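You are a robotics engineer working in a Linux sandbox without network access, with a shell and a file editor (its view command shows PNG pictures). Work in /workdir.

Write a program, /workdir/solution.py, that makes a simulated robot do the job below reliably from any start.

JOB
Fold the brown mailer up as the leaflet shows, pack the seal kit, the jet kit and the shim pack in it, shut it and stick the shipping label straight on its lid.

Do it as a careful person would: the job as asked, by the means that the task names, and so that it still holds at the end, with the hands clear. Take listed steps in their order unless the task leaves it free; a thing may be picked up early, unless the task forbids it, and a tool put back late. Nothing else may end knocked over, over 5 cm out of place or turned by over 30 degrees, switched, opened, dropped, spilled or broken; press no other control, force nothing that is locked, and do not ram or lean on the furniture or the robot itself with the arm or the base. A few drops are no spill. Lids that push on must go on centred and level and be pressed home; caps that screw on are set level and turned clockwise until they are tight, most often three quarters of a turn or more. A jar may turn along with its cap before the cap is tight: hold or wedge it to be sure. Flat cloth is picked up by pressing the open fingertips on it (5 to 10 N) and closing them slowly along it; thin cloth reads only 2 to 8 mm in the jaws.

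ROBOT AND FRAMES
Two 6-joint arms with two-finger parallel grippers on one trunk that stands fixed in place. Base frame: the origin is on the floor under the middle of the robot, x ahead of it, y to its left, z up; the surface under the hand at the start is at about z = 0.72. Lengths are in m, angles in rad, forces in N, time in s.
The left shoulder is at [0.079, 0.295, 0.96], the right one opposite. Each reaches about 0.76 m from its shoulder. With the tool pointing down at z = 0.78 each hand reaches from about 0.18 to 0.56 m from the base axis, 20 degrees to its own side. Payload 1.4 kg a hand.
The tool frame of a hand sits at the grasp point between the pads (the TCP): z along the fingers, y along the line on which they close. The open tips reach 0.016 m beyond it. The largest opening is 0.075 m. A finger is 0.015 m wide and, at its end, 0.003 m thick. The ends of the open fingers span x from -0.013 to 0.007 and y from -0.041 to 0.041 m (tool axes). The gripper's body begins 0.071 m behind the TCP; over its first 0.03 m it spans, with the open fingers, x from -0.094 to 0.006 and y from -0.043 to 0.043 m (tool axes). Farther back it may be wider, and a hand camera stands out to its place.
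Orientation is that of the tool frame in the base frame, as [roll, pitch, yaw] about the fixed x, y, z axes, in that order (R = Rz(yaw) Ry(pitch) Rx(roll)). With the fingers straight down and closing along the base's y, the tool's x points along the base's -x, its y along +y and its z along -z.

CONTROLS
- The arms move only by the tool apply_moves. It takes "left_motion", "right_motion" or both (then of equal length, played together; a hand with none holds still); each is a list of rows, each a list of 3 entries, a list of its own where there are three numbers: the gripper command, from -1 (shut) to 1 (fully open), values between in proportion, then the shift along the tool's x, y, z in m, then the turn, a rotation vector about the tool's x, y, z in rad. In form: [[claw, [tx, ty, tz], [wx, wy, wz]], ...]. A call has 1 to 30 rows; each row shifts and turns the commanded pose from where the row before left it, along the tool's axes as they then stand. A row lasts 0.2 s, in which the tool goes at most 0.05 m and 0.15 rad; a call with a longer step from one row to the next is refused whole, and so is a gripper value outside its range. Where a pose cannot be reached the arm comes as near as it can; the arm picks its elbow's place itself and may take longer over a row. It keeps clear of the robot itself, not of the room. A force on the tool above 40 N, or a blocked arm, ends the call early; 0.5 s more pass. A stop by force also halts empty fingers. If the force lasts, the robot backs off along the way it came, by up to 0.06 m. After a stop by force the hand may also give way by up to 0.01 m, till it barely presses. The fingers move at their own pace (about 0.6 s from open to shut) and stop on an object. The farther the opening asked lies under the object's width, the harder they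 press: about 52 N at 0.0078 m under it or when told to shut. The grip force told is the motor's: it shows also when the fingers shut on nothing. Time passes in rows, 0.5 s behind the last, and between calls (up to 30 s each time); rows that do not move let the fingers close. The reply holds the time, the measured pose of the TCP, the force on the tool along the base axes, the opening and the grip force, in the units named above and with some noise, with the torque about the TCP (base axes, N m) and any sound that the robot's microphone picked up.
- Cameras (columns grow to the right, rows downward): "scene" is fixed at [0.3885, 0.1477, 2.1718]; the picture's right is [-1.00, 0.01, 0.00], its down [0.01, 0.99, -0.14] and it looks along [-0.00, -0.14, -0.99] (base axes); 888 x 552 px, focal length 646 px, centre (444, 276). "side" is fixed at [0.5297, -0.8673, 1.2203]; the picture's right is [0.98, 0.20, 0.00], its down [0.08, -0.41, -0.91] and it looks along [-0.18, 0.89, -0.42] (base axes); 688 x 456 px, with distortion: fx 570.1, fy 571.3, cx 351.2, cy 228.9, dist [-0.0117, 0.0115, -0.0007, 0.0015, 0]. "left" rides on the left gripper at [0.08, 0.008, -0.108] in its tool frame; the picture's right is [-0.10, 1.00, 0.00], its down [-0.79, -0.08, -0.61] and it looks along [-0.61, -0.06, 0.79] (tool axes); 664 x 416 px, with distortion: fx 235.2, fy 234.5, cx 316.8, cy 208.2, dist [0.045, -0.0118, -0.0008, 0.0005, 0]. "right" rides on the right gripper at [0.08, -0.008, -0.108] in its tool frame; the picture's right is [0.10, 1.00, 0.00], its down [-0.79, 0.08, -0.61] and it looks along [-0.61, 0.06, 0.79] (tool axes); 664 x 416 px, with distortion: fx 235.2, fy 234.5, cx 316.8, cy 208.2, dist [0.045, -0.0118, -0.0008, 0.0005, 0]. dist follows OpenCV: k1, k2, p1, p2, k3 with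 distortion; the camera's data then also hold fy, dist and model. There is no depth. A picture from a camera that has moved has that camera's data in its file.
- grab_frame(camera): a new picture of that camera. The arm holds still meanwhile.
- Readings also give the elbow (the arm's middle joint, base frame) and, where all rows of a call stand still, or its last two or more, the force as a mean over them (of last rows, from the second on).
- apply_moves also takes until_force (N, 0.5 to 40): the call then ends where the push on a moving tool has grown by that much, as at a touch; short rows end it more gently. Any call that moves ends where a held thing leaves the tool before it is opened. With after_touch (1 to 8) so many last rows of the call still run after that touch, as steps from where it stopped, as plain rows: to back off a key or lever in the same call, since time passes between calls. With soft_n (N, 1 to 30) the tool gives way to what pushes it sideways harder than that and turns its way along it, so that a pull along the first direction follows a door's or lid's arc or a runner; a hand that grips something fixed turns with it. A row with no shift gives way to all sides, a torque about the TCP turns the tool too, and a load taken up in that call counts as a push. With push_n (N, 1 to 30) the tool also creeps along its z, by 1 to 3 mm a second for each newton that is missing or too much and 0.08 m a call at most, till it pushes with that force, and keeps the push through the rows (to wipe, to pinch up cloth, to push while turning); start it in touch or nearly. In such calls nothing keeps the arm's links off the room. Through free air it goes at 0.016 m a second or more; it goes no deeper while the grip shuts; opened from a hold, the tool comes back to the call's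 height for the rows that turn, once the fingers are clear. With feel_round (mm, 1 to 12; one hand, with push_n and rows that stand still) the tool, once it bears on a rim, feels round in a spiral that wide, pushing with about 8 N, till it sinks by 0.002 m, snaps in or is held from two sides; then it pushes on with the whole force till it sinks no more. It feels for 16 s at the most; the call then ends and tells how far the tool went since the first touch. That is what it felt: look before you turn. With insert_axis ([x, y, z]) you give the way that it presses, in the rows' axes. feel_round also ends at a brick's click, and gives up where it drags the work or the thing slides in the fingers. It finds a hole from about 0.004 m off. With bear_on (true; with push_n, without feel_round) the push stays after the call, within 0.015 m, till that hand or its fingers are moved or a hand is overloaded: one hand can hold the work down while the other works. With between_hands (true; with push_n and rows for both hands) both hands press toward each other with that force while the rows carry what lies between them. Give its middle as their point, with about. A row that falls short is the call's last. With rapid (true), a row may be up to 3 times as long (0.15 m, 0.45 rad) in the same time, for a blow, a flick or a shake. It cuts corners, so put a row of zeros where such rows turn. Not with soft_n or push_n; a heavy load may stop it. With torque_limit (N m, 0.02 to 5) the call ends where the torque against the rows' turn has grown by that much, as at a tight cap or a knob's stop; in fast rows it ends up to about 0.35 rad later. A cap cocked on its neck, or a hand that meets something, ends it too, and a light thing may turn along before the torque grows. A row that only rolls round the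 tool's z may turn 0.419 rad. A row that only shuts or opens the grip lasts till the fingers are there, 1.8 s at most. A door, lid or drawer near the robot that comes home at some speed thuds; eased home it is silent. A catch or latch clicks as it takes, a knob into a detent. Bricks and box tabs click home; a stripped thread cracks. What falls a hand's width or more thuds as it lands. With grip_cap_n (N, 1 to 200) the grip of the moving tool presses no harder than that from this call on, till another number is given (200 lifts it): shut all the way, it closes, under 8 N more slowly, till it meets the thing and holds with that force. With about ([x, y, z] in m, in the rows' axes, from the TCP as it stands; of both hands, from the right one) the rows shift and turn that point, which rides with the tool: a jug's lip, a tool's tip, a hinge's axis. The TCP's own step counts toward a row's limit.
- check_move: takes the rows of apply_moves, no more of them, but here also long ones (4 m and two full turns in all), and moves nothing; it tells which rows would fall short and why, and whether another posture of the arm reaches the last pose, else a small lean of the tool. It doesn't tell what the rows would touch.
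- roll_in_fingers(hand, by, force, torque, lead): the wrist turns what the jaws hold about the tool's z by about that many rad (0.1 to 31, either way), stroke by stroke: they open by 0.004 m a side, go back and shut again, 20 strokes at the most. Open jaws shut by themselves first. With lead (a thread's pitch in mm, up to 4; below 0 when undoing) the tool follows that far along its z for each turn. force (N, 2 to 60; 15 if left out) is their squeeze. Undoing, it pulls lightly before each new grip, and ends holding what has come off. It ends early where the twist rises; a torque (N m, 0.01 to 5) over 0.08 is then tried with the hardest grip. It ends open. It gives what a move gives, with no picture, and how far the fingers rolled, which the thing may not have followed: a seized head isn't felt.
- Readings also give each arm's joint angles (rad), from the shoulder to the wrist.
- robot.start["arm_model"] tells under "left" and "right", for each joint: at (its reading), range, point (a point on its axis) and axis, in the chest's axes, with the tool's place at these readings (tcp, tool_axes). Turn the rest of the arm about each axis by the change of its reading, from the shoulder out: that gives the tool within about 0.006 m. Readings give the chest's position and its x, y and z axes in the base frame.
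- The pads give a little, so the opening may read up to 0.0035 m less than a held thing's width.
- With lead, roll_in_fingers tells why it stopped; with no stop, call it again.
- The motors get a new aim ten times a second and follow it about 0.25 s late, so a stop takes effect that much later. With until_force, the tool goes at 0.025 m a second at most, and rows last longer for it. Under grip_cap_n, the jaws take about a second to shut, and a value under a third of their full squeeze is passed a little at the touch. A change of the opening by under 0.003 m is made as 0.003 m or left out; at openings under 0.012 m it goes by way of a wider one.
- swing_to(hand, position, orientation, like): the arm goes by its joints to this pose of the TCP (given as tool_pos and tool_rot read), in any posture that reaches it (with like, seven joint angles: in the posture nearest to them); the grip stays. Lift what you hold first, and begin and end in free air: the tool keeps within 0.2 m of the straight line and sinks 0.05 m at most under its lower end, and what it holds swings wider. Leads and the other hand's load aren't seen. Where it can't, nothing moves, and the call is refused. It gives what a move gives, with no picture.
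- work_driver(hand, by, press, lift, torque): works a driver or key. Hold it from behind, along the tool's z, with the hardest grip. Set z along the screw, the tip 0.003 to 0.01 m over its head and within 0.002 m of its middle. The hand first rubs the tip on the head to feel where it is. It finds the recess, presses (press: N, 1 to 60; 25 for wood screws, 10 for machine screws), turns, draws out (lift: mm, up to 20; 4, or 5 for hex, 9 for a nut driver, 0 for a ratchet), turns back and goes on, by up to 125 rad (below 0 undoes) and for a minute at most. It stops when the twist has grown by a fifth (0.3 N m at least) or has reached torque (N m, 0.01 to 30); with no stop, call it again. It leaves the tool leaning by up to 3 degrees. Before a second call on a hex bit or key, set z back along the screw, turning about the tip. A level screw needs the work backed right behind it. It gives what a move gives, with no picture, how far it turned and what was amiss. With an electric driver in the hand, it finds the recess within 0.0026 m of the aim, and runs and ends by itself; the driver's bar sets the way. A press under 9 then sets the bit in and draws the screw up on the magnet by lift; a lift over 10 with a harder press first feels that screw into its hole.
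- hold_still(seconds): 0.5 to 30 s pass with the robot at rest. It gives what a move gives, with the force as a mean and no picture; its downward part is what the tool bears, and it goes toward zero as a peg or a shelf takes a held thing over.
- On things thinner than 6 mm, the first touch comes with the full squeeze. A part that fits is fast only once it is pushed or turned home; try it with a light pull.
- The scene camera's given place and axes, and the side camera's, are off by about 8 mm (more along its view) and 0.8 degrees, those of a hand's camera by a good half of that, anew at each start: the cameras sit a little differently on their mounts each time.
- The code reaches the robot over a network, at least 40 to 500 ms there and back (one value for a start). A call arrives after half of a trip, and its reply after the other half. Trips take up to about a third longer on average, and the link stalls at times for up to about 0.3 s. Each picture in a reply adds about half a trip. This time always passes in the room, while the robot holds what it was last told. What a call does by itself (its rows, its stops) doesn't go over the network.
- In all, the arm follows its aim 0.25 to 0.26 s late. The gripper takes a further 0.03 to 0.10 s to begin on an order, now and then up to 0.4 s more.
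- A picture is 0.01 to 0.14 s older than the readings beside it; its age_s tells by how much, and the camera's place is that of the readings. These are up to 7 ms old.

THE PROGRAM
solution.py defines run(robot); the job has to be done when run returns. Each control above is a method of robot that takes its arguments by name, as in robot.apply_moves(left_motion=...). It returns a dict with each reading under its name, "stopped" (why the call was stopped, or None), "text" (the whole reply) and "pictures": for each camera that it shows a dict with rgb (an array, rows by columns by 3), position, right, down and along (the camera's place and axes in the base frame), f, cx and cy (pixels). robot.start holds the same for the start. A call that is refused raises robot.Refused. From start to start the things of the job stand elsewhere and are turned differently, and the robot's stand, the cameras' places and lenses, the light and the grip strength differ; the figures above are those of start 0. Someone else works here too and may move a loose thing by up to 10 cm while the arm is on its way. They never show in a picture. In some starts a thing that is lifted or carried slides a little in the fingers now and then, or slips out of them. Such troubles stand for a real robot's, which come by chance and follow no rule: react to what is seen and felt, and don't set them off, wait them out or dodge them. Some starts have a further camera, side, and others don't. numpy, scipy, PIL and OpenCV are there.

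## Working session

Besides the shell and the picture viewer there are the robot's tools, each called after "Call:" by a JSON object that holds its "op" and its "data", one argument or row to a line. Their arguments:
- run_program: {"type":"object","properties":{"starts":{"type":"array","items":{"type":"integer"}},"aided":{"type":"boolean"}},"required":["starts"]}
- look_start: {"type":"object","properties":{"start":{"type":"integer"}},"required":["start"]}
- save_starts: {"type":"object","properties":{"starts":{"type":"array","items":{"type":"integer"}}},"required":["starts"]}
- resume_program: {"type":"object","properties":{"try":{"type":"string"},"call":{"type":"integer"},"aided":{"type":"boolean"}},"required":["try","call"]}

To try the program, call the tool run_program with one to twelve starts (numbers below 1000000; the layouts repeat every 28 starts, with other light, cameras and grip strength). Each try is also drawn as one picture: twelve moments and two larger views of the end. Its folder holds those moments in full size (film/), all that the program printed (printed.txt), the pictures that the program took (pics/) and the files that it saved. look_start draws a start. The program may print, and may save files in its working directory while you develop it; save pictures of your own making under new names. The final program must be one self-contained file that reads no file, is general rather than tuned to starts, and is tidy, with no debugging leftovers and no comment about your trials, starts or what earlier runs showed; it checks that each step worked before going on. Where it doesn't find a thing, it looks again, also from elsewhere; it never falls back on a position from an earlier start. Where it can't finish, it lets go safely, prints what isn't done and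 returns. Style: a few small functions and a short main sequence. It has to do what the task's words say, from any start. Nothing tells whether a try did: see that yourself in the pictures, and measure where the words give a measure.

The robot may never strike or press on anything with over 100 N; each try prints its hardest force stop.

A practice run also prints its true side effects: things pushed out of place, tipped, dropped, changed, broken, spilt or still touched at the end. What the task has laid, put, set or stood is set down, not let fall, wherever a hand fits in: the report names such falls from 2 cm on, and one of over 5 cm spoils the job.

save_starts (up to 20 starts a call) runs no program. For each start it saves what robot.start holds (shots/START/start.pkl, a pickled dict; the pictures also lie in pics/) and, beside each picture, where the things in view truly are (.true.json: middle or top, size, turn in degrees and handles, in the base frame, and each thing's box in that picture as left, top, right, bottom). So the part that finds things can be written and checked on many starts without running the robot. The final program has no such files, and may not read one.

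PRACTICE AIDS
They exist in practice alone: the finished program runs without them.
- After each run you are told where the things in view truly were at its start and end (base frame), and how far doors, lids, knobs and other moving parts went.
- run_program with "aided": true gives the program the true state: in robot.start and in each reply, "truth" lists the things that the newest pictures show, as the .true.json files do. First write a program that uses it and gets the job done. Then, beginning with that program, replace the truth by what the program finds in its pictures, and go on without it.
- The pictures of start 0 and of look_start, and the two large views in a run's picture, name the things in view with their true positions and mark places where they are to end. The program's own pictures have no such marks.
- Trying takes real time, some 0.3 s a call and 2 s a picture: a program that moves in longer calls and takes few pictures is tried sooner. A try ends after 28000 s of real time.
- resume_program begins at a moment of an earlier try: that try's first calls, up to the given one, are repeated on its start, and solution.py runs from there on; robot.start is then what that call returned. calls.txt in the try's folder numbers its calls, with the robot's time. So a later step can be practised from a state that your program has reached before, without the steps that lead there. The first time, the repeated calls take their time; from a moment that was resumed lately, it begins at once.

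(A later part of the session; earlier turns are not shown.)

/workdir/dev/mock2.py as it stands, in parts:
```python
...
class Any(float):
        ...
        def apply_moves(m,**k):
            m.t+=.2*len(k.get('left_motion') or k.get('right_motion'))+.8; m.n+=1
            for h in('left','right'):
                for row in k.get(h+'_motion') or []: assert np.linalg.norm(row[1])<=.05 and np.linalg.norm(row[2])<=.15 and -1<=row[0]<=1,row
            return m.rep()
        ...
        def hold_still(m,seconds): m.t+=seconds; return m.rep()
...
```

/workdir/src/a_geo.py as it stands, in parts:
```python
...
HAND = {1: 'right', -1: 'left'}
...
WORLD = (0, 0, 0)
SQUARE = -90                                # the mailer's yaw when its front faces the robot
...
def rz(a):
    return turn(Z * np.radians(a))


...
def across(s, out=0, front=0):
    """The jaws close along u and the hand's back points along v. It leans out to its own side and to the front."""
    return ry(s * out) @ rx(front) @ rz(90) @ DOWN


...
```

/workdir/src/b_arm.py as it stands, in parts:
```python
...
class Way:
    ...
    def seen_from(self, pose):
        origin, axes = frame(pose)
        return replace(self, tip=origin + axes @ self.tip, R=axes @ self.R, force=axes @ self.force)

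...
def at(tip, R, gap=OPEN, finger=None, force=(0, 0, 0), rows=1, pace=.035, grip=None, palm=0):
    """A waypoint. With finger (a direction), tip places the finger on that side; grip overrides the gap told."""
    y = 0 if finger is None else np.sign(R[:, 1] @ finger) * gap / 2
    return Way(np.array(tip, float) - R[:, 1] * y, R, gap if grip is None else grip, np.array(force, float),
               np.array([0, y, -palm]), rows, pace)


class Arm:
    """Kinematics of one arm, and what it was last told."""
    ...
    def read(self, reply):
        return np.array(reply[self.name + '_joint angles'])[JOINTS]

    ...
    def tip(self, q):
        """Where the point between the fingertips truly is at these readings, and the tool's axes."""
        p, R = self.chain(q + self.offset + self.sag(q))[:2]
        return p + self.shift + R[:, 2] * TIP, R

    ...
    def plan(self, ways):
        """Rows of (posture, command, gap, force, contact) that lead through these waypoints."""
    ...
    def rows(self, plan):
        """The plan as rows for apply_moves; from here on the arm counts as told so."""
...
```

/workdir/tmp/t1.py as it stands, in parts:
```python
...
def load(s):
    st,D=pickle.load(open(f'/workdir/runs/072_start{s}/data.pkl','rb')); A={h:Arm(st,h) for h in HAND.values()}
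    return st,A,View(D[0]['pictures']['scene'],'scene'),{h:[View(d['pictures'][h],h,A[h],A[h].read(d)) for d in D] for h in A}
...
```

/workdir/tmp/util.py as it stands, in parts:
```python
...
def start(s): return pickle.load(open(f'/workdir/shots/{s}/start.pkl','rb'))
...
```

```bash
cd /workdir; cat dev/harness.py dev/build dev/sm dev/lg; (time dev/mockall) 2>&1 | tail -30 | cut -c1-200
```

```text
# ================================================================ development harness
import pickle, traceback, time, copy, glob, os, sys
T0 = time.time()
OPT = dict(resume=None, first=None, last=99, then=None, snap=())
LOG = None
SHORT = {'front wall': 'F', 'back wall': 'B', 'lid': 'LID', 'tuck': 'TK'}
def ab(n): return SHORT.get(n, ''.join(w[0] for w in n.split()))
def log(*a):
    LOG.write(' '.join(map(str, a)) + '\n'); LOG.flush()
def mm(x, k=1000): return ','.join(f'{a * k:.0f}' for a in x)
def where():
    fs = [f for f in traceback.extract_stack() if f.filename.endswith('solution.py') and f.lineno < NLINES and f.name not in ('go', 'move', 'run', 'until', '<lambda>', '<listcomp>', '<genexpr>', 'view', 'stand_back')]
    return '/'.join(f.name for f in fs[-2:]) + f':{fs[-1].lineno}' if fs else '-'
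class Spy:
    def __init__(s, robot):
        s.r = robot; s.n = 0; s.start = robot.start; s.Refused = robot.Refused; s.T = {}; s.shown = {}; s.npic = 0; s.t = 0; s.last = 0, 0; s.take(robot.start)
    def take(s, r):
        s.t = r.get('time_s', s.t)
        for t in r.get('truth', []):
            n = t['name'].replace('brown mailer ', '').replace('lid wing', 'wing').replace('lid tuck', 'tuck').replace('tuck flap', 'tuck')
            s.T[n] = dict(t, n=s.n)
    def __getattr__(s, k):
        def f(**a):
            s.n += 1
            try: r = getattr(s.r, k)(**a)
            except s.Refused as e:
                log(s.n, 'REFUSED', k, e); raise
            s.take(r)
            if k == 'grab_frame':
                s.npic += 1
                p = r['pictures'][a['camera']]; p['seq'] = s.npic
            if k == 'check_move' and 'short' in r['text']: log(s.n, 'check', where(), r['text'][:150].replace('\n', ' '))
            if k == 'apply_moves':
                s.last = s.n, r['time_s']
                extra = ' '.join(l for l in r['text'].split('\n') if l and not l.startswith(('left_', 'right_', 'time_s', 'chest', 'left joints', 'right joints', 'truth', 'stops so far', 'stopped in')))[:200]
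                if extra or r['stopped']: log(s.n, '!!', where(), (r['stopped'] or '')[:90], extra)
            return r
        return f
    def changes(s, bot):
        o = []
        for n, t in s.T.items():
            if n == 'brown mailer':
                d = rz(-bot.state['yaw']) @ (np.array(t['centre']) - [*bot.pose[:2], TABLE])
                o.insert(0, f"M{mm(d)}/{wrap(t['yaw'] - bot.state['yaw']):.0f}" + (f"/T{t['tilt']}" if t['tilt'] else ''))
            elif 'now' in t and abs(t['now'] - s.shown.get(n, 0)) > 1.4:
                o.append(f"{ab(n)}={t['now']:.0f}"); s.shown[n] = t['now']
        return ' '.join(o)
_go, _track, _View, _look, _survey = Bot.go, track, View.__init__, Bot.look, survey
def go(bot, ways, poses=(), **options):
    try: _go(bot, ways, poses, **options)
    except Upset as e:
        log(bot.robot.n, 'UPSET', where(), str(e)[:40], bot.robot.changes(bot)); raise
    o = []; origin, axes = frame(bot.pose)
    for s in ways:
        a = bot.arms[s]; p = a.tip(a.read(bot.reply))[0]
        o.append(f"{a.name[0].upper()} {mm(axes.T @ (p - origin))} e{mm(axes.T @ (p - a.tip(a.q)[0]))} F{mm(axes.T @ bot.reply[a.name + '_force'], 1)} w{bot.width(s) * 1000:.0f}")
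    wh = where()
    if any(k in wh for k in OPT['snap']):
        for c in OPT.get('cams', ['side']):
            try: bot.robot.grab_frame(camera=c); o.append(f'pic{bot.robot.npic}')
            except Exception: pass
    log(bot.robot.n, f'{bot.robot.t:.0f}s', wh, *o, bot.robot.changes(bot))
Bot.go = go
def view_init(v, picture, name, arm=None, q=None):
    _View(v, picture, name, arm, q); v.meta = ({k: x for k, x in picture.items() if k != 'rgb'}, name, q)
View.__init__ = view_init
LOOKS = []
def track(views, state, choices, span):
    t = time.process_time(); new = _track(views, state, choices, span); spy = BOT.robot
    LOOKS.append(dict(views=[v.meta for v in views], state=dict(state), choices=choices, span=span, new=new, truth=copy.deepcopy(spy.T), n=spy.n, where=where()))
    pickle.dump(LOOKS, open('looks.pkl', 'wb'))
    if new is None: log('   LOOK failed'); return new
    o = [f"{ab(k)} {state[k]:.0f}>{new[k]:.0f}" + (f"({spy.T[k]['now']:.0f}{'?' * (spy.T[k]['n'] < spy.n - 3)})" if k in spy.T else '') for k in dict.fromkeys(k for c in choices for k in c[0])]
    t_ = spy.T.get('brown mailer'); e = ''
    if t_: e = f"err {mm(pose_of(new)[:2] - t_['centre'][:2])}/{wrap(new['yaw'] - t_['yaw']):.1f}"
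    log(f"   LOOK#{len(LOOKS) - 1} pic{spy.npic} {mm(pose_of(new)[:2])}/{new['yaw']:.1f} moved {mm((pose_of(new) - pose_of(state))[:2])}/{new['yaw'] - state['yaw']:.1f} {e}", *o, f'cpu {time.process_time() - t:.1f}')
    return new
def look(bot, *a, **k):
    _look(bot, *a, **k); checkpoint(bot, 'c'); log('   ck', bot.robot.last[0])
Bot.look = look
TRUE = {'board': 'parts order board', 'label': 'shipping label'}
def survey(bot, *names):
    v = _survey(bot, *names); o = []
    for n in names:
        p, t = bot.things[n], bot.robot.T.get(TRUE.get(n, n))
        o.append(f"{n} {mm(p[:2])}/{p[2]:.0f}" + (f" err {mm(p[:2] - t['centre'][:2])}/{wrap(p[2] - t['yaw'], 90):.0f} z{t['centre'][2] - TABLE:.3f} T{t['tilt']}" if t else ''))
    log(f'   SURVEY pic{bot.robot.npic}', *o); return v
for _n in ('find_board', 'find_kit', 'find_label'):
    def _f(*a, _g=globals()[_n], _n=_n, **k):
        r = _g(*a, **k)
        if a[0].arm or _n == 'find_label': log('   ', _n, a[0].name, f'pic{BOT.robot.npic}', None if r is None else f'{mm(r[:2])}/{r[2]:.0f}')
        return r
    globals()[_n] = _f
_Upset = Upset.__init__
def upset_init(e, *a):
    _Upset(e, *a)
    if LOG and 'reach' not in str(a) and 'row' not in str(a): log('   raise', *a, where())
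Upset.__init__ = upset_init
STEP = [0]
def checkpoint(bot, name):
    d = {k: v for k, v in vars(bot).items() if k not in ('robot', 'arms', 'reply')}
    pickle.dump((d, {s: vars(a) for s, a in bot.arms.items()}, {k: v for k, v in bot.reply.items() if k != 'pictures'}, bot.robot.last[0], STEP[0], bot.robot.T), open(f'ck_{name}_{bot.robot.last[1]}.pkl', 'wb'))
def run(robot):
    global LOG, BOT
    LOG = open('log.txt', 'w'); spy = Spy(robot); first = 0
    if OPT['resume']:
        cks = [pickle.load(open(f, 'rb')) for f in sorted(glob.glob(f"/workdir/runs/*/ck_*_{robot.start['time_s']}.pkl"))]
        d, arms, reply, spy.n, first, spy.T = [c for c in cks if np.allclose(c[2]['left_joint angles'], robot.start['left_joint angles'], atol=.003)][-1]
        spy.last = spy.n, robot.start['time_s']
        bot = Bot.__new__(Bot); vars(bot).update(d, robot=spy, reply=reply, arms={s: Arm.__new__(Arm) for s in arms})
        for s in arms: vars(bot.arms[s]).update(arms[s])
    else:
        bot = Bot(spy)
    BOT = bot; first = first if OPT['first'] is None else OPT['first']
    try:
        if OPT['then']: OPT['then'](bot)
        for i, (name, step) in list(enumerate(STEPS))[first:OPT['last'] + 1]:
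            STEP[0] = i; log(f'==== {i} {name} call {spy.last[0]} sim {spy.t:.0f} real {time.time() - T0:.0f}')
            if i: checkpoint(bot, f's{i}')
            step(bot)
            if i == 0: log('   CAL', *[f"{n} {np.round(corrections(bot.state, n) * ([1000] * 3 + [1] * 9 + [1000] * 3), 1).tolist()}" for n in ('scene', 'right', 'left')], f'line {bot.line:.3f} front {table_front(bot):.3f}')
        STEP[0] += 1; checkpoint(bot, f's{STEP[0]}'); log(f'==== END call {spy.n} sim {spy.t:.0f} real {time.time() - T0:.0f}')
        print('done', spy.n, round(spy.t))
    except (GiveUp, Upset, robot.Refused) as e:
        log('==== FAILED', STEP[0], repr(e)); print('FAILED step', STEP[0], str(e)[:100], spy.n, round(spy.t))
        if not OPT.get('stay'): bot.back_off()
    except Exception:
        log(traceback.format_exc()); print(traceback.format_exc()[-400:])
    log('TRUTH', *[f"{ab(n)}={t['now']:.0f}" for n, t in spy.T.items() if 'now' in t])
#!/bin/bash
# usage: dev/build [harness options, python]   -> solution.py
cd /workdir
cat src/*.py > tmp/clean.py
if [ -n "$1" ]; then cat tmp/clean.py dev/harness.py > solution.py; echo "NLINES = $(wc -l < tmp/clean.py)" >> solution.py; echo "$1" >> solution.py; else cp tmp/clean.py solution.py; fi
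python -c "import runpy; runpy.run_path('solution.py')"
#!/bin/bash
# summary of a run's log: dev/sm RUN_START [first step]
sed -n "/==== ${2:-0} /,\$p" /workdir/runs/$1*/log.txt | grep -E "====|LOOK|SURVEY|!!|UPSET|raise|find_|check|REFUSED|Error|TRUTH" | grep -v "None | stops" | sed 's/ cpu.*//' | cut -c1-${3:-170}
#!/bin/bash
# full log of steps: dev/lg RUN_START first [last]
sed -n "/==== $2 /,/==== $((${3:-$2}+1)) /p" /workdir/runs/$1*/log.txt | grep -vE "/look:| look:|^   ck|back_off|stops so far" | sed 's/ cpu.*//; s/ [a-z_]*\/\([a-z_]*:\)/ \1/' | cut -c1-190
 0:t=768 1:t=757 2:t=765 3:t=766 4:t=762 5:t=761 6:t=770 7:t=771 8:t=767 9:t=774 10:t=765 11:t=751 12:t=766 13:t=771 14:t=762 15:t=770 16:t=782 17:t=767 18:t=750 19:t=767 20:t=766 21:t=765 22:t=769 23
23:   2 drag:f165 slab 33 -1 10/12 7
25:   6 overfold_front_wall:g181 arms 12 4/5 8 5
0:   6 overfold_front_wall:g185 arms 12 3/10 8 5
1:   6 overfold_front_wall:g185 arms 11 3/10 8 5
3:   6 overfold_front_wall:g185 arms 11 3/10 8 5
6:   6 overfold_front_wall:g185 arms 11 3/10 8 5
7:   6 overfold_front_wall:g185 arms 10 3/10 8 5
13:   6 overfold_front_wall:g185 arms 11 3/10 8 5
15:   6 overfold_front_wall:g185 arms 11 3/10 8 5
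17:   6 overfold_front_wall:g185 arms 11 3/10 8 5
21:   6 overfold_front_wall:g185 arms 11 3/10 8 5
24:   6 overfold_front_wall:g185 arms 11 3/10 8 5
25:   6 overfold_front_wall:g185 arms 9 2/10 8 5
2:   9 roll_side:g247 board 6 -1 body 16/25
10:   9 roll_side:g247 board 5 -1 fing 16/25
13:   9 roll_side:g247 board 6 -1 body 16/25
16:   9 roll_side:g247 board 4 -1 fing 16/25
18:   9 roll_side:g247 board 6 -1 body 16/25
23:   9 roll_side:g247 board 3 -1 fing 16/25
27:   9 roll_side:g247 board 8 -1 fing 16/25
19:   15 peel_label:h177 slab 31 1 19/37 9
23:   15 stick_label:h212 arms 10 4/31 5 1
23:   15 stick_label:h216 arms 4 2/6 8 12

real	1m41.331s
user	3m19.707s
sys	0m0.533s
```

```bash
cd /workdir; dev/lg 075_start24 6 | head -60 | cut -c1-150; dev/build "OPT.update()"
```

```text
==== 6 fold the front wall call 131 sim 274 real 426
135 279s straddle:908 L -37,-104,8 e3,-1,5 F-0,-2,9 w75 M-2,12,2/-0
136 280s straddle:911 L -39,-92,7 e1,-9,4 F-1,-8,8 w75 M-2,12,2/-0
137 282s straddle:911 L -40,-92,7 e0,-9,4 F3,-3,5 w75 M-2,12,2/-0
138 288s straddle:919 L -39,-94,3 e1,-14,2 F1,-6,22 w74 M-2,13,2/-0
139 !! straddle:921 stopped in row 9 (left hand): the held thing left the tool; the commanded pose is now the measured one | stopped in row 9 (left ha
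   raise stopped in row 9 (left hand): the held thing left the tool; the commanded pose is now the measured one straddle:921
139 UPSET straddle:921 stopped in row 9 (left hand): the held thing left the tool; the commanded pose is now the measured one M-2,14,2/1 F=13
140 294s straddle:925 L -42,-86,33 e1,-1,10 F2,1,2 w75 M-2,15,1/1
141 296s straddle:926 L -38,-90,56 e2,8,-7 F3,4,-1 w75 M-2,16,2/-0
   LOOK#12 pic53 403,33/-90.0 moved 5,-0/-0.2 err -11,-2/-0.0 F 11>14(12?) rfe 0>-2(0?) lfe 0>-1(0)
146 303s straddle:908 L -35,-89,12 e5,11,9 F-2,-3,13 w75 M-2,12,8/0/T6 B=39 F=6
147 304s straddle:911 L -36,-82,11 e4,-3,7 F2,-9,14 w75 M-2,16,8/0/T6
148 306s straddle:919 L -36,-83,4 e4,-13,3 F1,-8,26 w71 M-2,16,2/0 B=36 F=0
149 309s straddle:921 L -36,-57,14 e4,6,-11 F5,5,15 w28 M-2,16,1/0 F=8
150 311s straddle:923 L -37,-72,32 e3,-9,7 F-2,-7,3 w74 M-3,18,1/-1
151 313s straddle:926 L -37,-80,57 e3,9,-6 F2,2,-1 w75 M-3,21,1/-1
   LOOK#13 pic56 412,33/-91.4 moved 9,0/-1.4 err -12,-3/-0.4 F 25>9(8?) rfe -2>-2(0) lfe -1>-1(0)
156 320s straddle:908 L -37,-90,12 e4,11,8 F-1,-2,13 w75 M-3,12,5/0/T3 F=3
157 321s straddle:911 L -35,-69,13 e5,12,9 F-1,-7,9 w75 M-5,32,4/1/T2
158 324s straddle:919 L -36,-67,4 e4,-11,2 F-0,-6,24 w71 M-5,33,2/1 F=-0
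158 UPSET straddle:921 the left hand cannot reach M-5,33,2/1
159 325s straddle:925 L -36,-65,6 e4,-9,5 F1,-3,7 w75 M-5,33,2/1
160 326s straddle:926 L -38,-65,57 e2,9,-7 F3,3,-2 w75 M-5,36,1/-1 F=8
   LOOK#14 pic59 436,35/-91.9 moved 24,2/-0.4 err -12,-2/0.1 F 20>8(8?) rfe -2>-2(0) lfe -1>-1(0)
165 333s straddle:908 L -35,-89,12 e5,12,9 F-1,-3,10 w75 M-3,12,4/-0/T2 F=2
166 334s straddle:911 L -34,-63,14 e6,18,10 F-2,-5,7 w75 M-7,39,3/2/T1
167 336s straddle:919 L -34,-64,4 e6,-13,2 F0,-9,23 w71 M-7,39,2/2 F=0
167 UPSET straddle:921 the left hand cannot reach M-7,39,2/2
168 337s straddle:925 L -35,-60,6 e5,-10,5 F3,-1,6 w75 M-7,41,2/2
169 338s straddle:926 L -39,-59,58 e1,9,-5 F4,5,-1 w75 M-6,44,1/1 F=7
   LOOK#15 pic62 469,36/-91.3 moved 33,2/0.6 err -11,-3/-0.3 F 19>9(7?) rfe -2>-2(0) lfe -1>-1(0)
174 347s drag:865 R 146,0,5 e1,0,2 F0,2,4 w0 L -140,15,6 e5,15,3 F1,-1,5 w0 M-3,11,1/0
175 350s drag:871 R 147,-22,4 e1,-3,1 F-1,4,5 w0 L -140,3,4 e5,26,1 F-0,4,7 w0 M-3,8,1/-1
   LOOK#16 pic65 396,35/-91.6 moved -4,0/-1.6 err -12,-3/-0.6
180 359s straddle:908 L -35,-89,12 e5,12,9 F-2,-3,14 w75 M-3,11,3/1/T2 F=2
181 360s straddle:911 L -36,-72,12 e4,9,9 F1,-3,10 w75 M-6,27,3/1/T1
182 362s straddle:919 L -36,-70,4 e4,-11,2 F-0,-6,26 w69 M-6,27,2/1 F=0
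183 365s straddle:921 L -35,-43,12 e5,8,-14 F5,6,14 w23 M-6,27,1/1 F=7
184 366s straddle:923 L -36,-61,33 e4,-9,7 F-1,-6,3 w74 M-6,28,1/1
185 369s straddle:926 L -37,-68,56 e3,9,-7 F1,3,-0 w75 M-6,30,1/1
   LOOK#17 pic68 415,37/-91.2 moved 19,3/0.3 err -12,-3/-0.2 F 20>9(7?) rfe -2>-2(0) lfe -1>-1(0)
190 376s straddle:908 L -35,-90,12 e5,12,8 F-2,-3,14 w75 M-3,12,3/0/T2 F=2
191 377s straddle:911 L -36,-70,12 e4,12,8 F-3,-7,11 w75 M-4,31,2/1/T1
192 379s straddle:919 L -36,-71,4 e4,-14,2 F0,-9,25 w71 M-4,31,2/1
192 UPSET straddle:921 the left hand cannot reach M-4,31,2/1
193 380s straddle:925 L -37,-67,6 e3,-10,4 F2,-1,6 w75 M-5,36,2/1
194 382s straddle:926 L -37,-66,57 e3,9,-6 F0,2,-1 w75 M-5,39,1/0 F=7
   LOOK#18 pic71 442,39/-91.6 moved 27,2/-0.4 err -12,-3/-0.6 F 20>8(7?) rfe -2>-2(0) lfe -1>-1(0)
199 389s straddle:908 L -33,-89,12 e7,12,8 F-0,-3,11 w75 M-3,12,3/1/T2 F=2
200 390s straddle:911 L -33,-65,13 e7,17,9 F-1,-6,8 w75 M-6,36,2/2/T1
201 392s straddle:919 L -34,-66,3 e6,-14,1 F-0,-9,23 w71 M-6,37,2/2
201 UPSET straddle:921 the left hand cannot reach M-6,37,2/2
202 393s straddle:925 L -34,-63,6 e6,-11,4 F3,-1,6 w75 M-6,38,2/2 F=0
203 394s straddle:926 L -37,-62,57 e3,9,-7 F3,5,-2 w75 M-6,42,2/1 F=7
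   LOOK#19 pic74 472,42/-91.7 moved 30,3/-0.1 err -12,-2/-0.7 F 19>8(7?) rfe -2>-2(0) lfe -1>-1(0)
==== FAILED 6 GiveUp('the front wall does not stay up')
TRUTH riw=26 rwt=0 row=0 rbe=92 rw=0 rfe=0 liw=20 lwt=0 lfe=0 low=0 lbe=90 lw=0 B=36 LID=-1 F=7
```

```bash
cd /workdir; ls runs/075_start24 | head -30; head -c 600 runs/075_start24/calls.txt
```

```text
calls.txt
ck_c_115.9.pkl
ck_c_139.1.pkl
ck_c_162.2.pkl
ck_c_181.5.pkl
ck_c_200.4.pkl
ck_c_224.3.pkl
ck_c_242.7.pkl
ck_c_274.5.pkl
ck_c_298.8.pkl
ck_c_315.7.pkl
ck_c_328.8.pkl
ck_c_341.3.pkl
ck_c_354.9.pkl
ck_c_371.5.pkl
ck_c_384.4.pkl
ck_c_397.2.pkl
ck_c_43.4.pkl
ck_c_56.7.pkl
ck_c_70.1.pkl
ck_c_92.9.pkl
ck_s1_22.6.pkl
ck_s2_43.4.pkl
ck_s3_70.1.pkl
ck_s4_162.2.pkl
ck_s5_242.7.pkl
ck_s6_274.5.pkl
film
film.png
log.txt
1 3.7 s apply_moves
2 3.8 s grab_frame
3 4.3 s grab_frame
4 4.5 s grab_frame
5 8.2 s apply_moves
6 8.4 s grab_frame
7 8.6 s grab_frame
8 10.6 s apply_moves
9 10.7 s grab_frame
10 10.9 s grab_frame
11 13.7 s apply_moves
12 13.8 s grab_frame
13 14.0 s grab_frame
14 17.2 s apply_moves
15 17.3 s grab_frame
16 17.7 s grab_frame
17 22.6 s apply_moves
18 22.8 s grab_frame
19 24.1 s apply_moves
20 24.2 s check_move
21 27.3 s apply_moves
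22 27.4 s grab_frame
23 32.1 s apply_moves
24 34.3 s apply_moves
25 36.4 s apply_moves
26 39.7 s apply_moves
27 39.8 s grab_frame
28 43.4 s apply_moves
29 43.6 s grab_
```

```bash
cd /workdir; cat src/a_geo.py src/b_arm.py > solution.py; cat >> solution.py <<'EOF'
import pickle
def run(robot):
    rng = np.random.default_rng(1)
    arms = {s: Arm(robot.start, n) for s, n in HAND.items()}
    data = []
    tips = {s: np.array([.35, -s * .2, .2]) for s in HAND}; ang = {s: np.array([10., 15, 0]) for s in HAND}
    for i in range(60):
        plans = {}
        for s in HAND:
            k = rng.choice([.08, .25, 1])
            goal = rng.uniform([.29, -s * .2 - .09, .14], [.46, -s * .2 + .09, .25]); g2 = rng.uniform([-10, 0, -25], [35, 35, 25])
            tips[s] = tips[s] + k * (goal - tips[s]); ang[s] = ang[s] + k * (g2 - ang[s])
            w = at(tips[s], rz(SQUARE + ang[s][2]) @ across(s, *ang[s][:2]), .05).seen_from(WORLD)
            plans[s] = arms[s].plan([w])
        n = max(map(len, plans.values())) + int(rng.choice([0, 2]))
        plans = {s: p + p[-1:] * (n - len(p)) for s, p in plans.items()}
        r = robot.apply_moves(**{HAND[s] + '_motion': arms[s].rows(p) for s, p in plans.items()})
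        r2 = robot.hold_still(seconds=1) if i % 4 == 0 else r
        data.append({s: dict(told=np.array([row[1] for row in plans[s]]), read=arms[s].read(r), read2=arms[s].read(r2), F=r[HAND[s] + '_force']) for s in HAND})
        if r['stopped'] or 'short' in r['text']: print(i, r['text'][:300]); break
    pickle.dump((data, {k: v for k, v in robot.start.items() if k != 'pictures'}), open('fric.pkl', 'wb'))
EOF
```

```text
(no output)
```

Call:
{"op": "run_program", "data": {
  "starts": [24,3,18],
  "aided": true
}}

```text
start 24: the program ran to its end; ended at 115 s after 75 calls; force stops 0; side effects: none; picture: runs/076_start24/film.png
truly, at the start (base frame, m): brown mailer middle [0.377, -0.019, 0.721], turned -99.0 degrees; seal kit middle [0.435, 0.419, 0.74], turned -98.0 degrees; brown mailer inside top [0.381, -0.02, 0.723], turned -99.0 degrees; jet kit middle [0.593, 0.397, 0.74], turned -98.0 degrees; shim pack middle [0.514, 0.408, 0.74], turned -98.0 degrees; shipping label middle [0.529, -0.328, 0.795], turned -68.0 degrees; label feeder middle [0.564, -0.314, 0.757], turned -68.0 degrees; brown mailer right inner wall middle [0.344, -0.233, 0.721], turned to 0.0 degrees (shut 90.0, open 0.0); brown mailer right wall top middle [0.35, -0.195, 0.721], turned to 0.0 degrees (shut 90.0, open 0.0); brown mailer right outer wall middle [0.356, -0.157, 0.721], turned to 0.0 degrees (shut 90.0, open 0.0); brown mailer right back ear middle [0.452, -0.16, 0.721], turned to 0.0 degrees (shut 90.0, open 0.0); brown mailer right lid wing middle [0.55, -0.166, 0.721], turned to 0.0 degrees (shut 90.0, open 0.0); brown mailer right front ear middle [0.263, -0.131, 0.721], turned to -0.0 degrees (shut 90.0, open 0.0); parts order board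 middle [0.512, 0.398, 0.734], turned 172.0 degrees; brown mailer left inner wall middle [0.41, 0.194, 0.721], turned to 0.0 degrees (shut 90.0, open 0.0)
truly, at the end (base frame, m): brown mailer middle [0.377, -0.019, 0.721], turned -99.0 degrees; seal kit middle [0.435, 0.419, 0.74], turned -98.0 degrees; brown mailer inside top [0.381, -0.02, 0.723], turned -99.0 degrees; jet kit middle [0.593, 0.397, 0.74], turned -98.0 degrees; shim pack middle [0.514, 0.408, 0.74], turned -98.0 degrees; shipping label middle [0.529, -0.328, 0.795], turned -68.0 degrees; brown mailer right outer wall middle [0.356, -0.157, 0.721], turned to 0.0 degrees (shut 90.0, open 0.0); brown mailer right wall top middle [0.35, -0.195, 0.721], turned to 0.0 degrees (shut 90.0, open 0.0); brown mailer left inner wall middle [0.41, 0.194, 0.721], turned to 0.0 degrees (shut 90.0, open 0.0); brown mailer left wall top middle [0.405, 0.156, 0.721], turned to 0.0 degrees (shut 90.0, open 0.0); brown mailer right inner wall middle [0.344, -0.233, 0.721], turned to 0.0 degrees (shut 90.0, open 0.0); brown mailer right back ear middle [0.452, -0.16, 0.721], turned to 0.0 degrees (shut 90.0, open 0.0); brown mailer right front ear middle [0.263, -0.131, 0.721], turned to -0.0 degrees (shut 90.0, open 0.0); brown mailer left outer wall middle [0.399, 0.118, 0.721], turned to 0.0 degrees (shut 90.0, open 0.0); brown mailer left front ear middle [0.302, 0.121, 0.721], turned to -0.0 degrees (shut 90.0, open 0.0); brown mailer back wall middle [0.473, -0.034, 0.721], turned to -0.0 degrees (shut 90.0, open 0.0)
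truly, parts that move: brown mailer right inner wall turns from 90 (shut) to 0 (open) degrees: 0 at the start, 0 to 0 on the way, 0 at the end; brown mailer right wall top turns from 90 (shut) to 0 (open) degrees: 0 at the start, 0 to 0 on the way, 0 at the end; brown mailer right outer wall turns from 90 (shut) to 0 (open) degrees: 0 at the start, 0 to 0 on the way, 0 at the end; brown mailer right back ear turns from 90 (shut) to 0 (open) degrees: 0 at the start, 0 to 0 on the way, 0 at the end; brown mailer right lid wing turns from 90 (shut) to 0 (open) degrees: 0 at the start, 0 to 0 on the way, 0 at the end; brown mailer right front ear turns from 90 (shut) to 0 (open) degrees: -0 at the start, -0 to -0 on the way, -0 at the end; brown mailer left inner wall turns from 90 (shut) to 0 (open) degrees: 0 at the start, 0 to 0 on the way, 0 at the end; brown mailer left wall top turns from 90 (shut) to 0 (open) degrees: 0 at the start, 0 to 0 on the way, 0 at the end

start 3: the program ran to its end; ended at 114 s after 75 calls; force stops 0; side effects: none; picture: runs/076_start3/film.png
truly, at the start (base frame, m): brown mailer middle [0.275, -0.105, 0.721], turned -89.0 degrees; seal kit middle [0.385, 0.393, 0.74], turned 178.0 degrees; brown mailer inside top [0.279, -0.105, 0.723], turned -89.0 degrees; jet kit middle [0.379, 0.233, 0.74], turned 178.0 degrees; shim pack middle [0.382, 0.313, 0.74], turned 178.0 degrees; shipping label middle [0.471, -0.33, 0.795], turned -95.0 degrees; brown mailer left inner wall middle [0.271, 0.111, 0.721], turned to 0.0 degrees (shut 90.0, open 0.0); parts order board middle [0.372, 0.314, 0.734], turned 88.0 degrees; brown mailer back wall middle [0.372, -0.103, 0.721], turned to -0.0 degrees (shut 90.0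, open 0.0); brown mailer left wall top middle [0.272, 0.073, 0.721], turned to 0.0 degrees (shut 90.0, open 0.0); brown mailer left back ear middle [0.368, 0.025, 0.721], turned to 0.0 degrees (shut 90.0, open 0.0); brown mailer left outer wall middle [0.273, 0.034, 0.721], turned to 0.0 degrees (shut 90.0, open 0.0); brown mailer front wall middle [0.179, -0.107, 0.721], turned to 0.0 degrees (shut 90.0, open 0.0); brown mailer right back ear middle [0.373, -0.23, 0.721], turned to 0.0 degrees (shut 90.0, open 0.0); brown mailer right outer wall middle [0.278, -0.244, 0.721], turned to 0.0 degrees (shut 90.0, open 0.0); brown mailer lid middle [0.468, -0.101, 0.721], turned to -0.0 degrees (shut 90.0, open 0.0)
truly, at the end (base frame, m): brown mailer middle [0.275, -0.105, 0.721], turned -89.0 degrees; seal kit middle [0.385, 0.393, 0.74], turned 178.0 degrees; brown mailer inside top [0.279, -0.105, 0.723], turned -89.0 degrees; jet kit middle [0.379, 0.233, 0.74], turned 178.0 degrees; shim pack middle [0.382, 0.313, 0.74], turned 178.0 degrees; shipping label middle [0.471, -0.33, 0.795], turned -95.0 degrees; brown mailer back wall middle [0.372, -0.103, 0.721], turned to -0.0 degrees (shut 90.0, open 0.0); parts order board middle [0.372, 0.314, 0.734], turned 88.0 degrees; brown mailer right back ear middle [0.373, -0.23, 0.721], turned to 0.0 degrees (shut 90.0, open 0.0); brown mailer lid middle [0.468, -0.101, 0.721], turned to -0.0 degrees (shut 90.0, open 0.0); brown mailer left inner wall middle [0.271, 0.111, 0.721], turned to 0.0 degrees (shut 90.0, open 0.0); brown mailer right outer wall middle [0.278, -0.244, 0.721], turned to 0.0 degrees (shut 90.0, open 0.0); brown mailer right lid wing middle [0.47, -0.22, 0.721], turned to 0.0 degrees (shut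 90.0, open 0.0); brown mailer left wall top middle [0.272, 0.073, 0.721], turned to 0.0 degrees (shut 90.0, open 0.0); brown mailer right wall top middle [0.279, -0.283, 0.721], turned to 0.0 degrees (shut 90.0, open 0.0); brown mailer left back ear middle [0.368, 0.025, 0.721], turned to 0.0 degrees (shut 90.0, open 0.0)
truly, parts that move: brown mailer left inner wall turns from 90 (shut) to 0 (open) degrees: 0 at the start, 0 to 0 on the way, 0 at the end; brown mailer back wall turns from 90 (shut) to 0 (open) degrees: -0 at the start, -0 to -0 on the way, -0 at the end; brown mailer left wall top turns from 90 (shut) to 0 (open) degrees: 0 at the start, 0 to 0 on the way, 0 at the end; brown mailer left back ear turns from 90 (shut) to 0 (open) degrees: 0 at the start, 0 to 0 on the way, 0 at the end; brown mailer left outer wall turns from 90 (shut) to 0 (open) degrees: 0 at the start, 0 to 0 on the way, 0 at the end; brown mailer front wall turns from 90 (shut) to 0 (open) degrees: 0 at the start, 0 to 0 on the way, 0 at the end; brown mailer right back ear turns from 90 (shut) to 0 (open) degrees: 0 at the start, 0 to 0 on the way, 0 at the end; brown mailer right outer wall turns from 90 (shut) to 0 (open) degrees: 0 at the start, 0 to 0 on the way, 0 at the end

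start 18: the program ran to its end; ended at 134 s after 75 calls; force stops 0; side effects: none; picture: runs/076_start18/film.png
truly, at the start (base frame, m): brown mailer middle [0.414, -0.129, 0.721], turned -58.0 degrees; seal kit middle [0.602, 0.241, 0.74], turned 95.0 degrees; brown mailer inside top [0.418, -0.127, 0.723], turned -58.0 degrees; jet kit middle [0.442, 0.226, 0.74], turned 95.0 degrees; shim pack middle [0.522, 0.234, 0.74], turned 95.0 degrees; shipping label middle [0.57, -0.438, 0.795], turned -74.0 degrees; brown mailer left inner wall middle [0.301, 0.055, 0.721], turned to 0.0 degrees (shut 90.0, open 0.0); brown mailer left wall top middle [0.321, 0.022, 0.721], turned to 0.0 degrees (shut 90.0, open 0.0); brown mailer left outer wall middle [0.341, -0.011, 0.721], turned to 0.0 degrees (shut 90.0, open 0.0); brown mailer left back ear middle [0.429, 0.03, 0.721], turned to 0.0 degrees (shut 90.0, open 0.0); brown mailer left front ear middle [0.266, -0.071, 0.721], turned to -0.0 degrees (shut 90.0, open 0.0); brown mailer left lid wing middle [0.516, 0.073, 0.721], turned to 0.0 degrees (shut 90.0, open 0.0); brown mailer back wall middle [0.497, -0.078, 0.721], turned to -0.0 degrees (shut 90.0, open 0.0); parts order board middle [0.521, 0.243, 0.734], turned 5.0 degrees; brown mailer front wall middle [0.332, -0.18, 0.721], turned to 0.0 degrees (shut 90.0, open 0.0); brown mailer lid middle [0.578, -0.028, 0.721], turned to -0.0 degrees (shut 90.0, open 0.0)
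truly, at the end (base frame, m): brown mailer middle [0.414, -0.129, 0.721], turned -58.0 degrees; seal kit middle [0.602, 0.241, 0.74], turned 95.0 degrees; brown mailer inside top [0.418, -0.127, 0.723], turned -58.0 degrees; jet kit middle [0.442, 0.226, 0.74], turned 95.0 degrees; shim pack middle [0.522, 0.234, 0.74], turned 95.0 degrees; shipping label middle [0.57, -0.438, 0.795], turned -74.0 degrees; brown mailer front wall middle [0.332, -0.18, 0.721], turned to 0.0 degrees (shut 90.0, open 0.0); brown mailer left front ear middle [0.266, -0.071, 0.721], turned to -0.0 degrees (shut 90.0, open 0.0); brown mailer left outer wall middle [0.341, -0.011, 0.721], turned to 0.0 degrees (shut 90.0, open 0.0); brown mailer right front ear middle [0.4, -0.288, 0.721], turned to -0.0 degrees (shut 90.0, open 0.0); brown mailer back wall middle [0.497, -0.078, 0.721], turned to -0.0 degrees (shut 90.0, open 0.0); parts order board middle [0.521, 0.243, 0.734], turned 5.0 degrees; brown mailer right outer wall middle [0.487, -0.248, 0.721], turned to 0.0 degrees (shut 90.0, open 0.0); brown mailer left inner wall middle [0.301, 0.055, 0.721], turned to 0.0 degrees (shut 90.0, open 0.0); brown mailer left wall top middle [0.321, 0.022, 0.721], turned to 0.0 degrees (shut 90.0, open 0.0); brown mailer left back ear middle [0.429, 0.03, 0.721], turned to 0.0 degrees (shut 90.0, open 0.0)
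truly, parts that move: brown mailer left inner wall turns from 90 (shut) to 0 (open) degrees: 0 at the start, 0 to 0 on the way, 0 at the end; brown mailer left wall top turns from 90 (shut) to 0 (open) degrees: 0 at the start, 0 to 0 on the way, 0 at the end; brown mailer left outer wall turns from 90 (shut) to 0 (open) degrees: 0 at the start, 0 to 0 on the way, 0 at the end; brown mailer left back ear turns from 90 (shut) to 0 (open) degrees: 0 at the start, 0 to 0 on the way, 0 at the end; brown mailer left front ear turns from 90 (shut) to 0 (open) degrees: -0 at the start, -0 to -0 on the way, -0 at the end; brown mailer left lid wing turns from 90 (shut) to 0 (open) degrees: 0 at the start, 0 to 0 on the way, 0 at the end; brown mailer back wall turns from 90 (shut) to 0 (open) degrees: -0 at the start, -0 to -0 on the way, -0 at the end; brown mailer front wall turns from 90 (shut) to 0 (open) degrees: 0 at the start, 0 to 0 on the way, 0 at the end
```

```bash
cd /workdir; cat > tmp/fr.py <<'EOF'
import pickle, numpy as np, sys
exec(open('/workdir/src/a_geo.py').read()); exec(open('/workdir/src/b_arm.py').read())
np.set_printoptions(precision=2, suppress=True, linewidth=200)
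for st in (24, 3, 18):
    data, start = pickle.load(open(f'/workdir/runs/076_start{st}/fric.pkl', 'rb'))
    for s in HAND:
        arm = Arm(start, HAND[s])
        E = np.degrees([d[s]['read'] - d[s]['told'][-1] for d in data]); E2 = np.degrees([d[s]['read2'] - d[s]['read'] for d in data[::4]])
        Q = np.array([d[s]['told'][-1] for d in data]); D = np.degrees(np.diff(np.vstack([arm.q, Q]), axis=0))
        print(st, HAND[s], 'creep in 1 s', np.abs(E2).mean(0))
        for sign in (1, -1):
            print('   dir', sign, 'mean', np.array([E[D[:, j] * sign > 3, j].mean() for j in range(6)]), 'sd', np.array([E[D[:, j] * sign > 3, j].std() for j in range(6)]))
        te = np.array([arm.tip(d[s]['read'])[0] - arm.tip(d[s]['told'][-1])[0] for d in data]) * 1000
        print('   tip err mean', te.mean(0), 'sd', te.std(0))
EOF
python tmp/fr.py 2>&1 | grep -v Warn
```

```text
24 right creep in 1 s [0.02 0.   0.01 0.01 0.02 0.01]
   dir 1 mean [-0.24 -0.39 -0.17 -0.2  -0.35 -0.32] sd [0.13 0.18 0.25 0.19 0.18 0.18]
   dir -1 mean [0.13 0.21 0.41 0.26 0.13 0.14] sd [0.09 0.19 0.27 0.25 0.19 0.17]
   tip err mean [-0.58 -0.23 -0.27] sd [0.88 0.96 1.18]
24 left creep in 1 s [0.02 0.02 0.   0.01 0.03 0.  ]
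   dir 1 mean [-0.07 -0.39 -0.13 -0.27 -0.19 -0.23] sd [0.11 0.18 0.2  0.25 0.16 0.15]
   dir -1 mean [0.23 0.19 0.41 0.09 0.29 0.21] sd [0.09 0.14 0.25 0.19 0.17 0.15]
   tip err mean [-0.35 -0.07 -0.22] sd [0.91 0.85 1.08]
3 right creep in 1 s [0.03 0.02 0.02 0.02 0.02 0.05]
   dir 1 mean [-0.23 -0.45 -0.18 -0.02 -0.29 -0.24] sd [0.24 0.37 0.39 0.26 0.2  0.26]
   dir -1 mean [0.14 0.16 0.55 0.15 0.21 0.14] sd [0.22 0.26 0.49 0.38 0.12 0.23]
   tip err mean [-0.6  -0.38 -0.1 ] sd [1.58 1.42 1.44]
3 left creep in 1 s [0.01 0.01 0.01 0.01 0.02 0.02]
   dir 1 mean [-0.03 -0.37 -0.23 -0.36 -0.14 -0.26] sd [0.21 0.19 0.32 0.26 0.15 0.31]
   dir -1 mean [-0.08  0.29  0.37  0.27  0.35  0.09] sd [0.23 0.22 0.29 0.29 0.16 0.33]
   tip err mean [-0.01  0.64 -0.31] sd [1.07 1.39 1.57]
18 right creep in 1 s [0.03 0.02 0.03 0.   0.02 0.03]
   dir 1 mean [-0.13 -0.32 -0.14 -0.42 -0.28 -0.15] sd [0.26 0.33 0.33 0.41 0.17 0.25]
   dir -1 mean [0.21 0.35 0.54 0.12 0.18 0.37] sd [0.22 0.28 0.48 0.34 0.15 0.26]
   tip err mean [-0.12  0.03 -0.8 ] sd [1.44 1.57 1.58]
18 left creep in 1 s [0.04 0.02 0.01 0.02 0.01 0.02]
   dir 1 mean [ 0.05 -0.4  -0.16 -0.3  -0.14 -0.15] sd [0.24 0.25 0.48 0.3  0.13 0.21]
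   dir -1 mean [0.19 0.19 0.5  0.15 0.33 0.33] sd [0.2  0.23 0.28 0.33 0.14 0.22]
   tip err mean [-0.36 -0.18 -0.12] sd [1.4  1.05 1.44]
```

```bash
cd /workdir; dev/build "OPT.update()"
```

```text
(no output)
```

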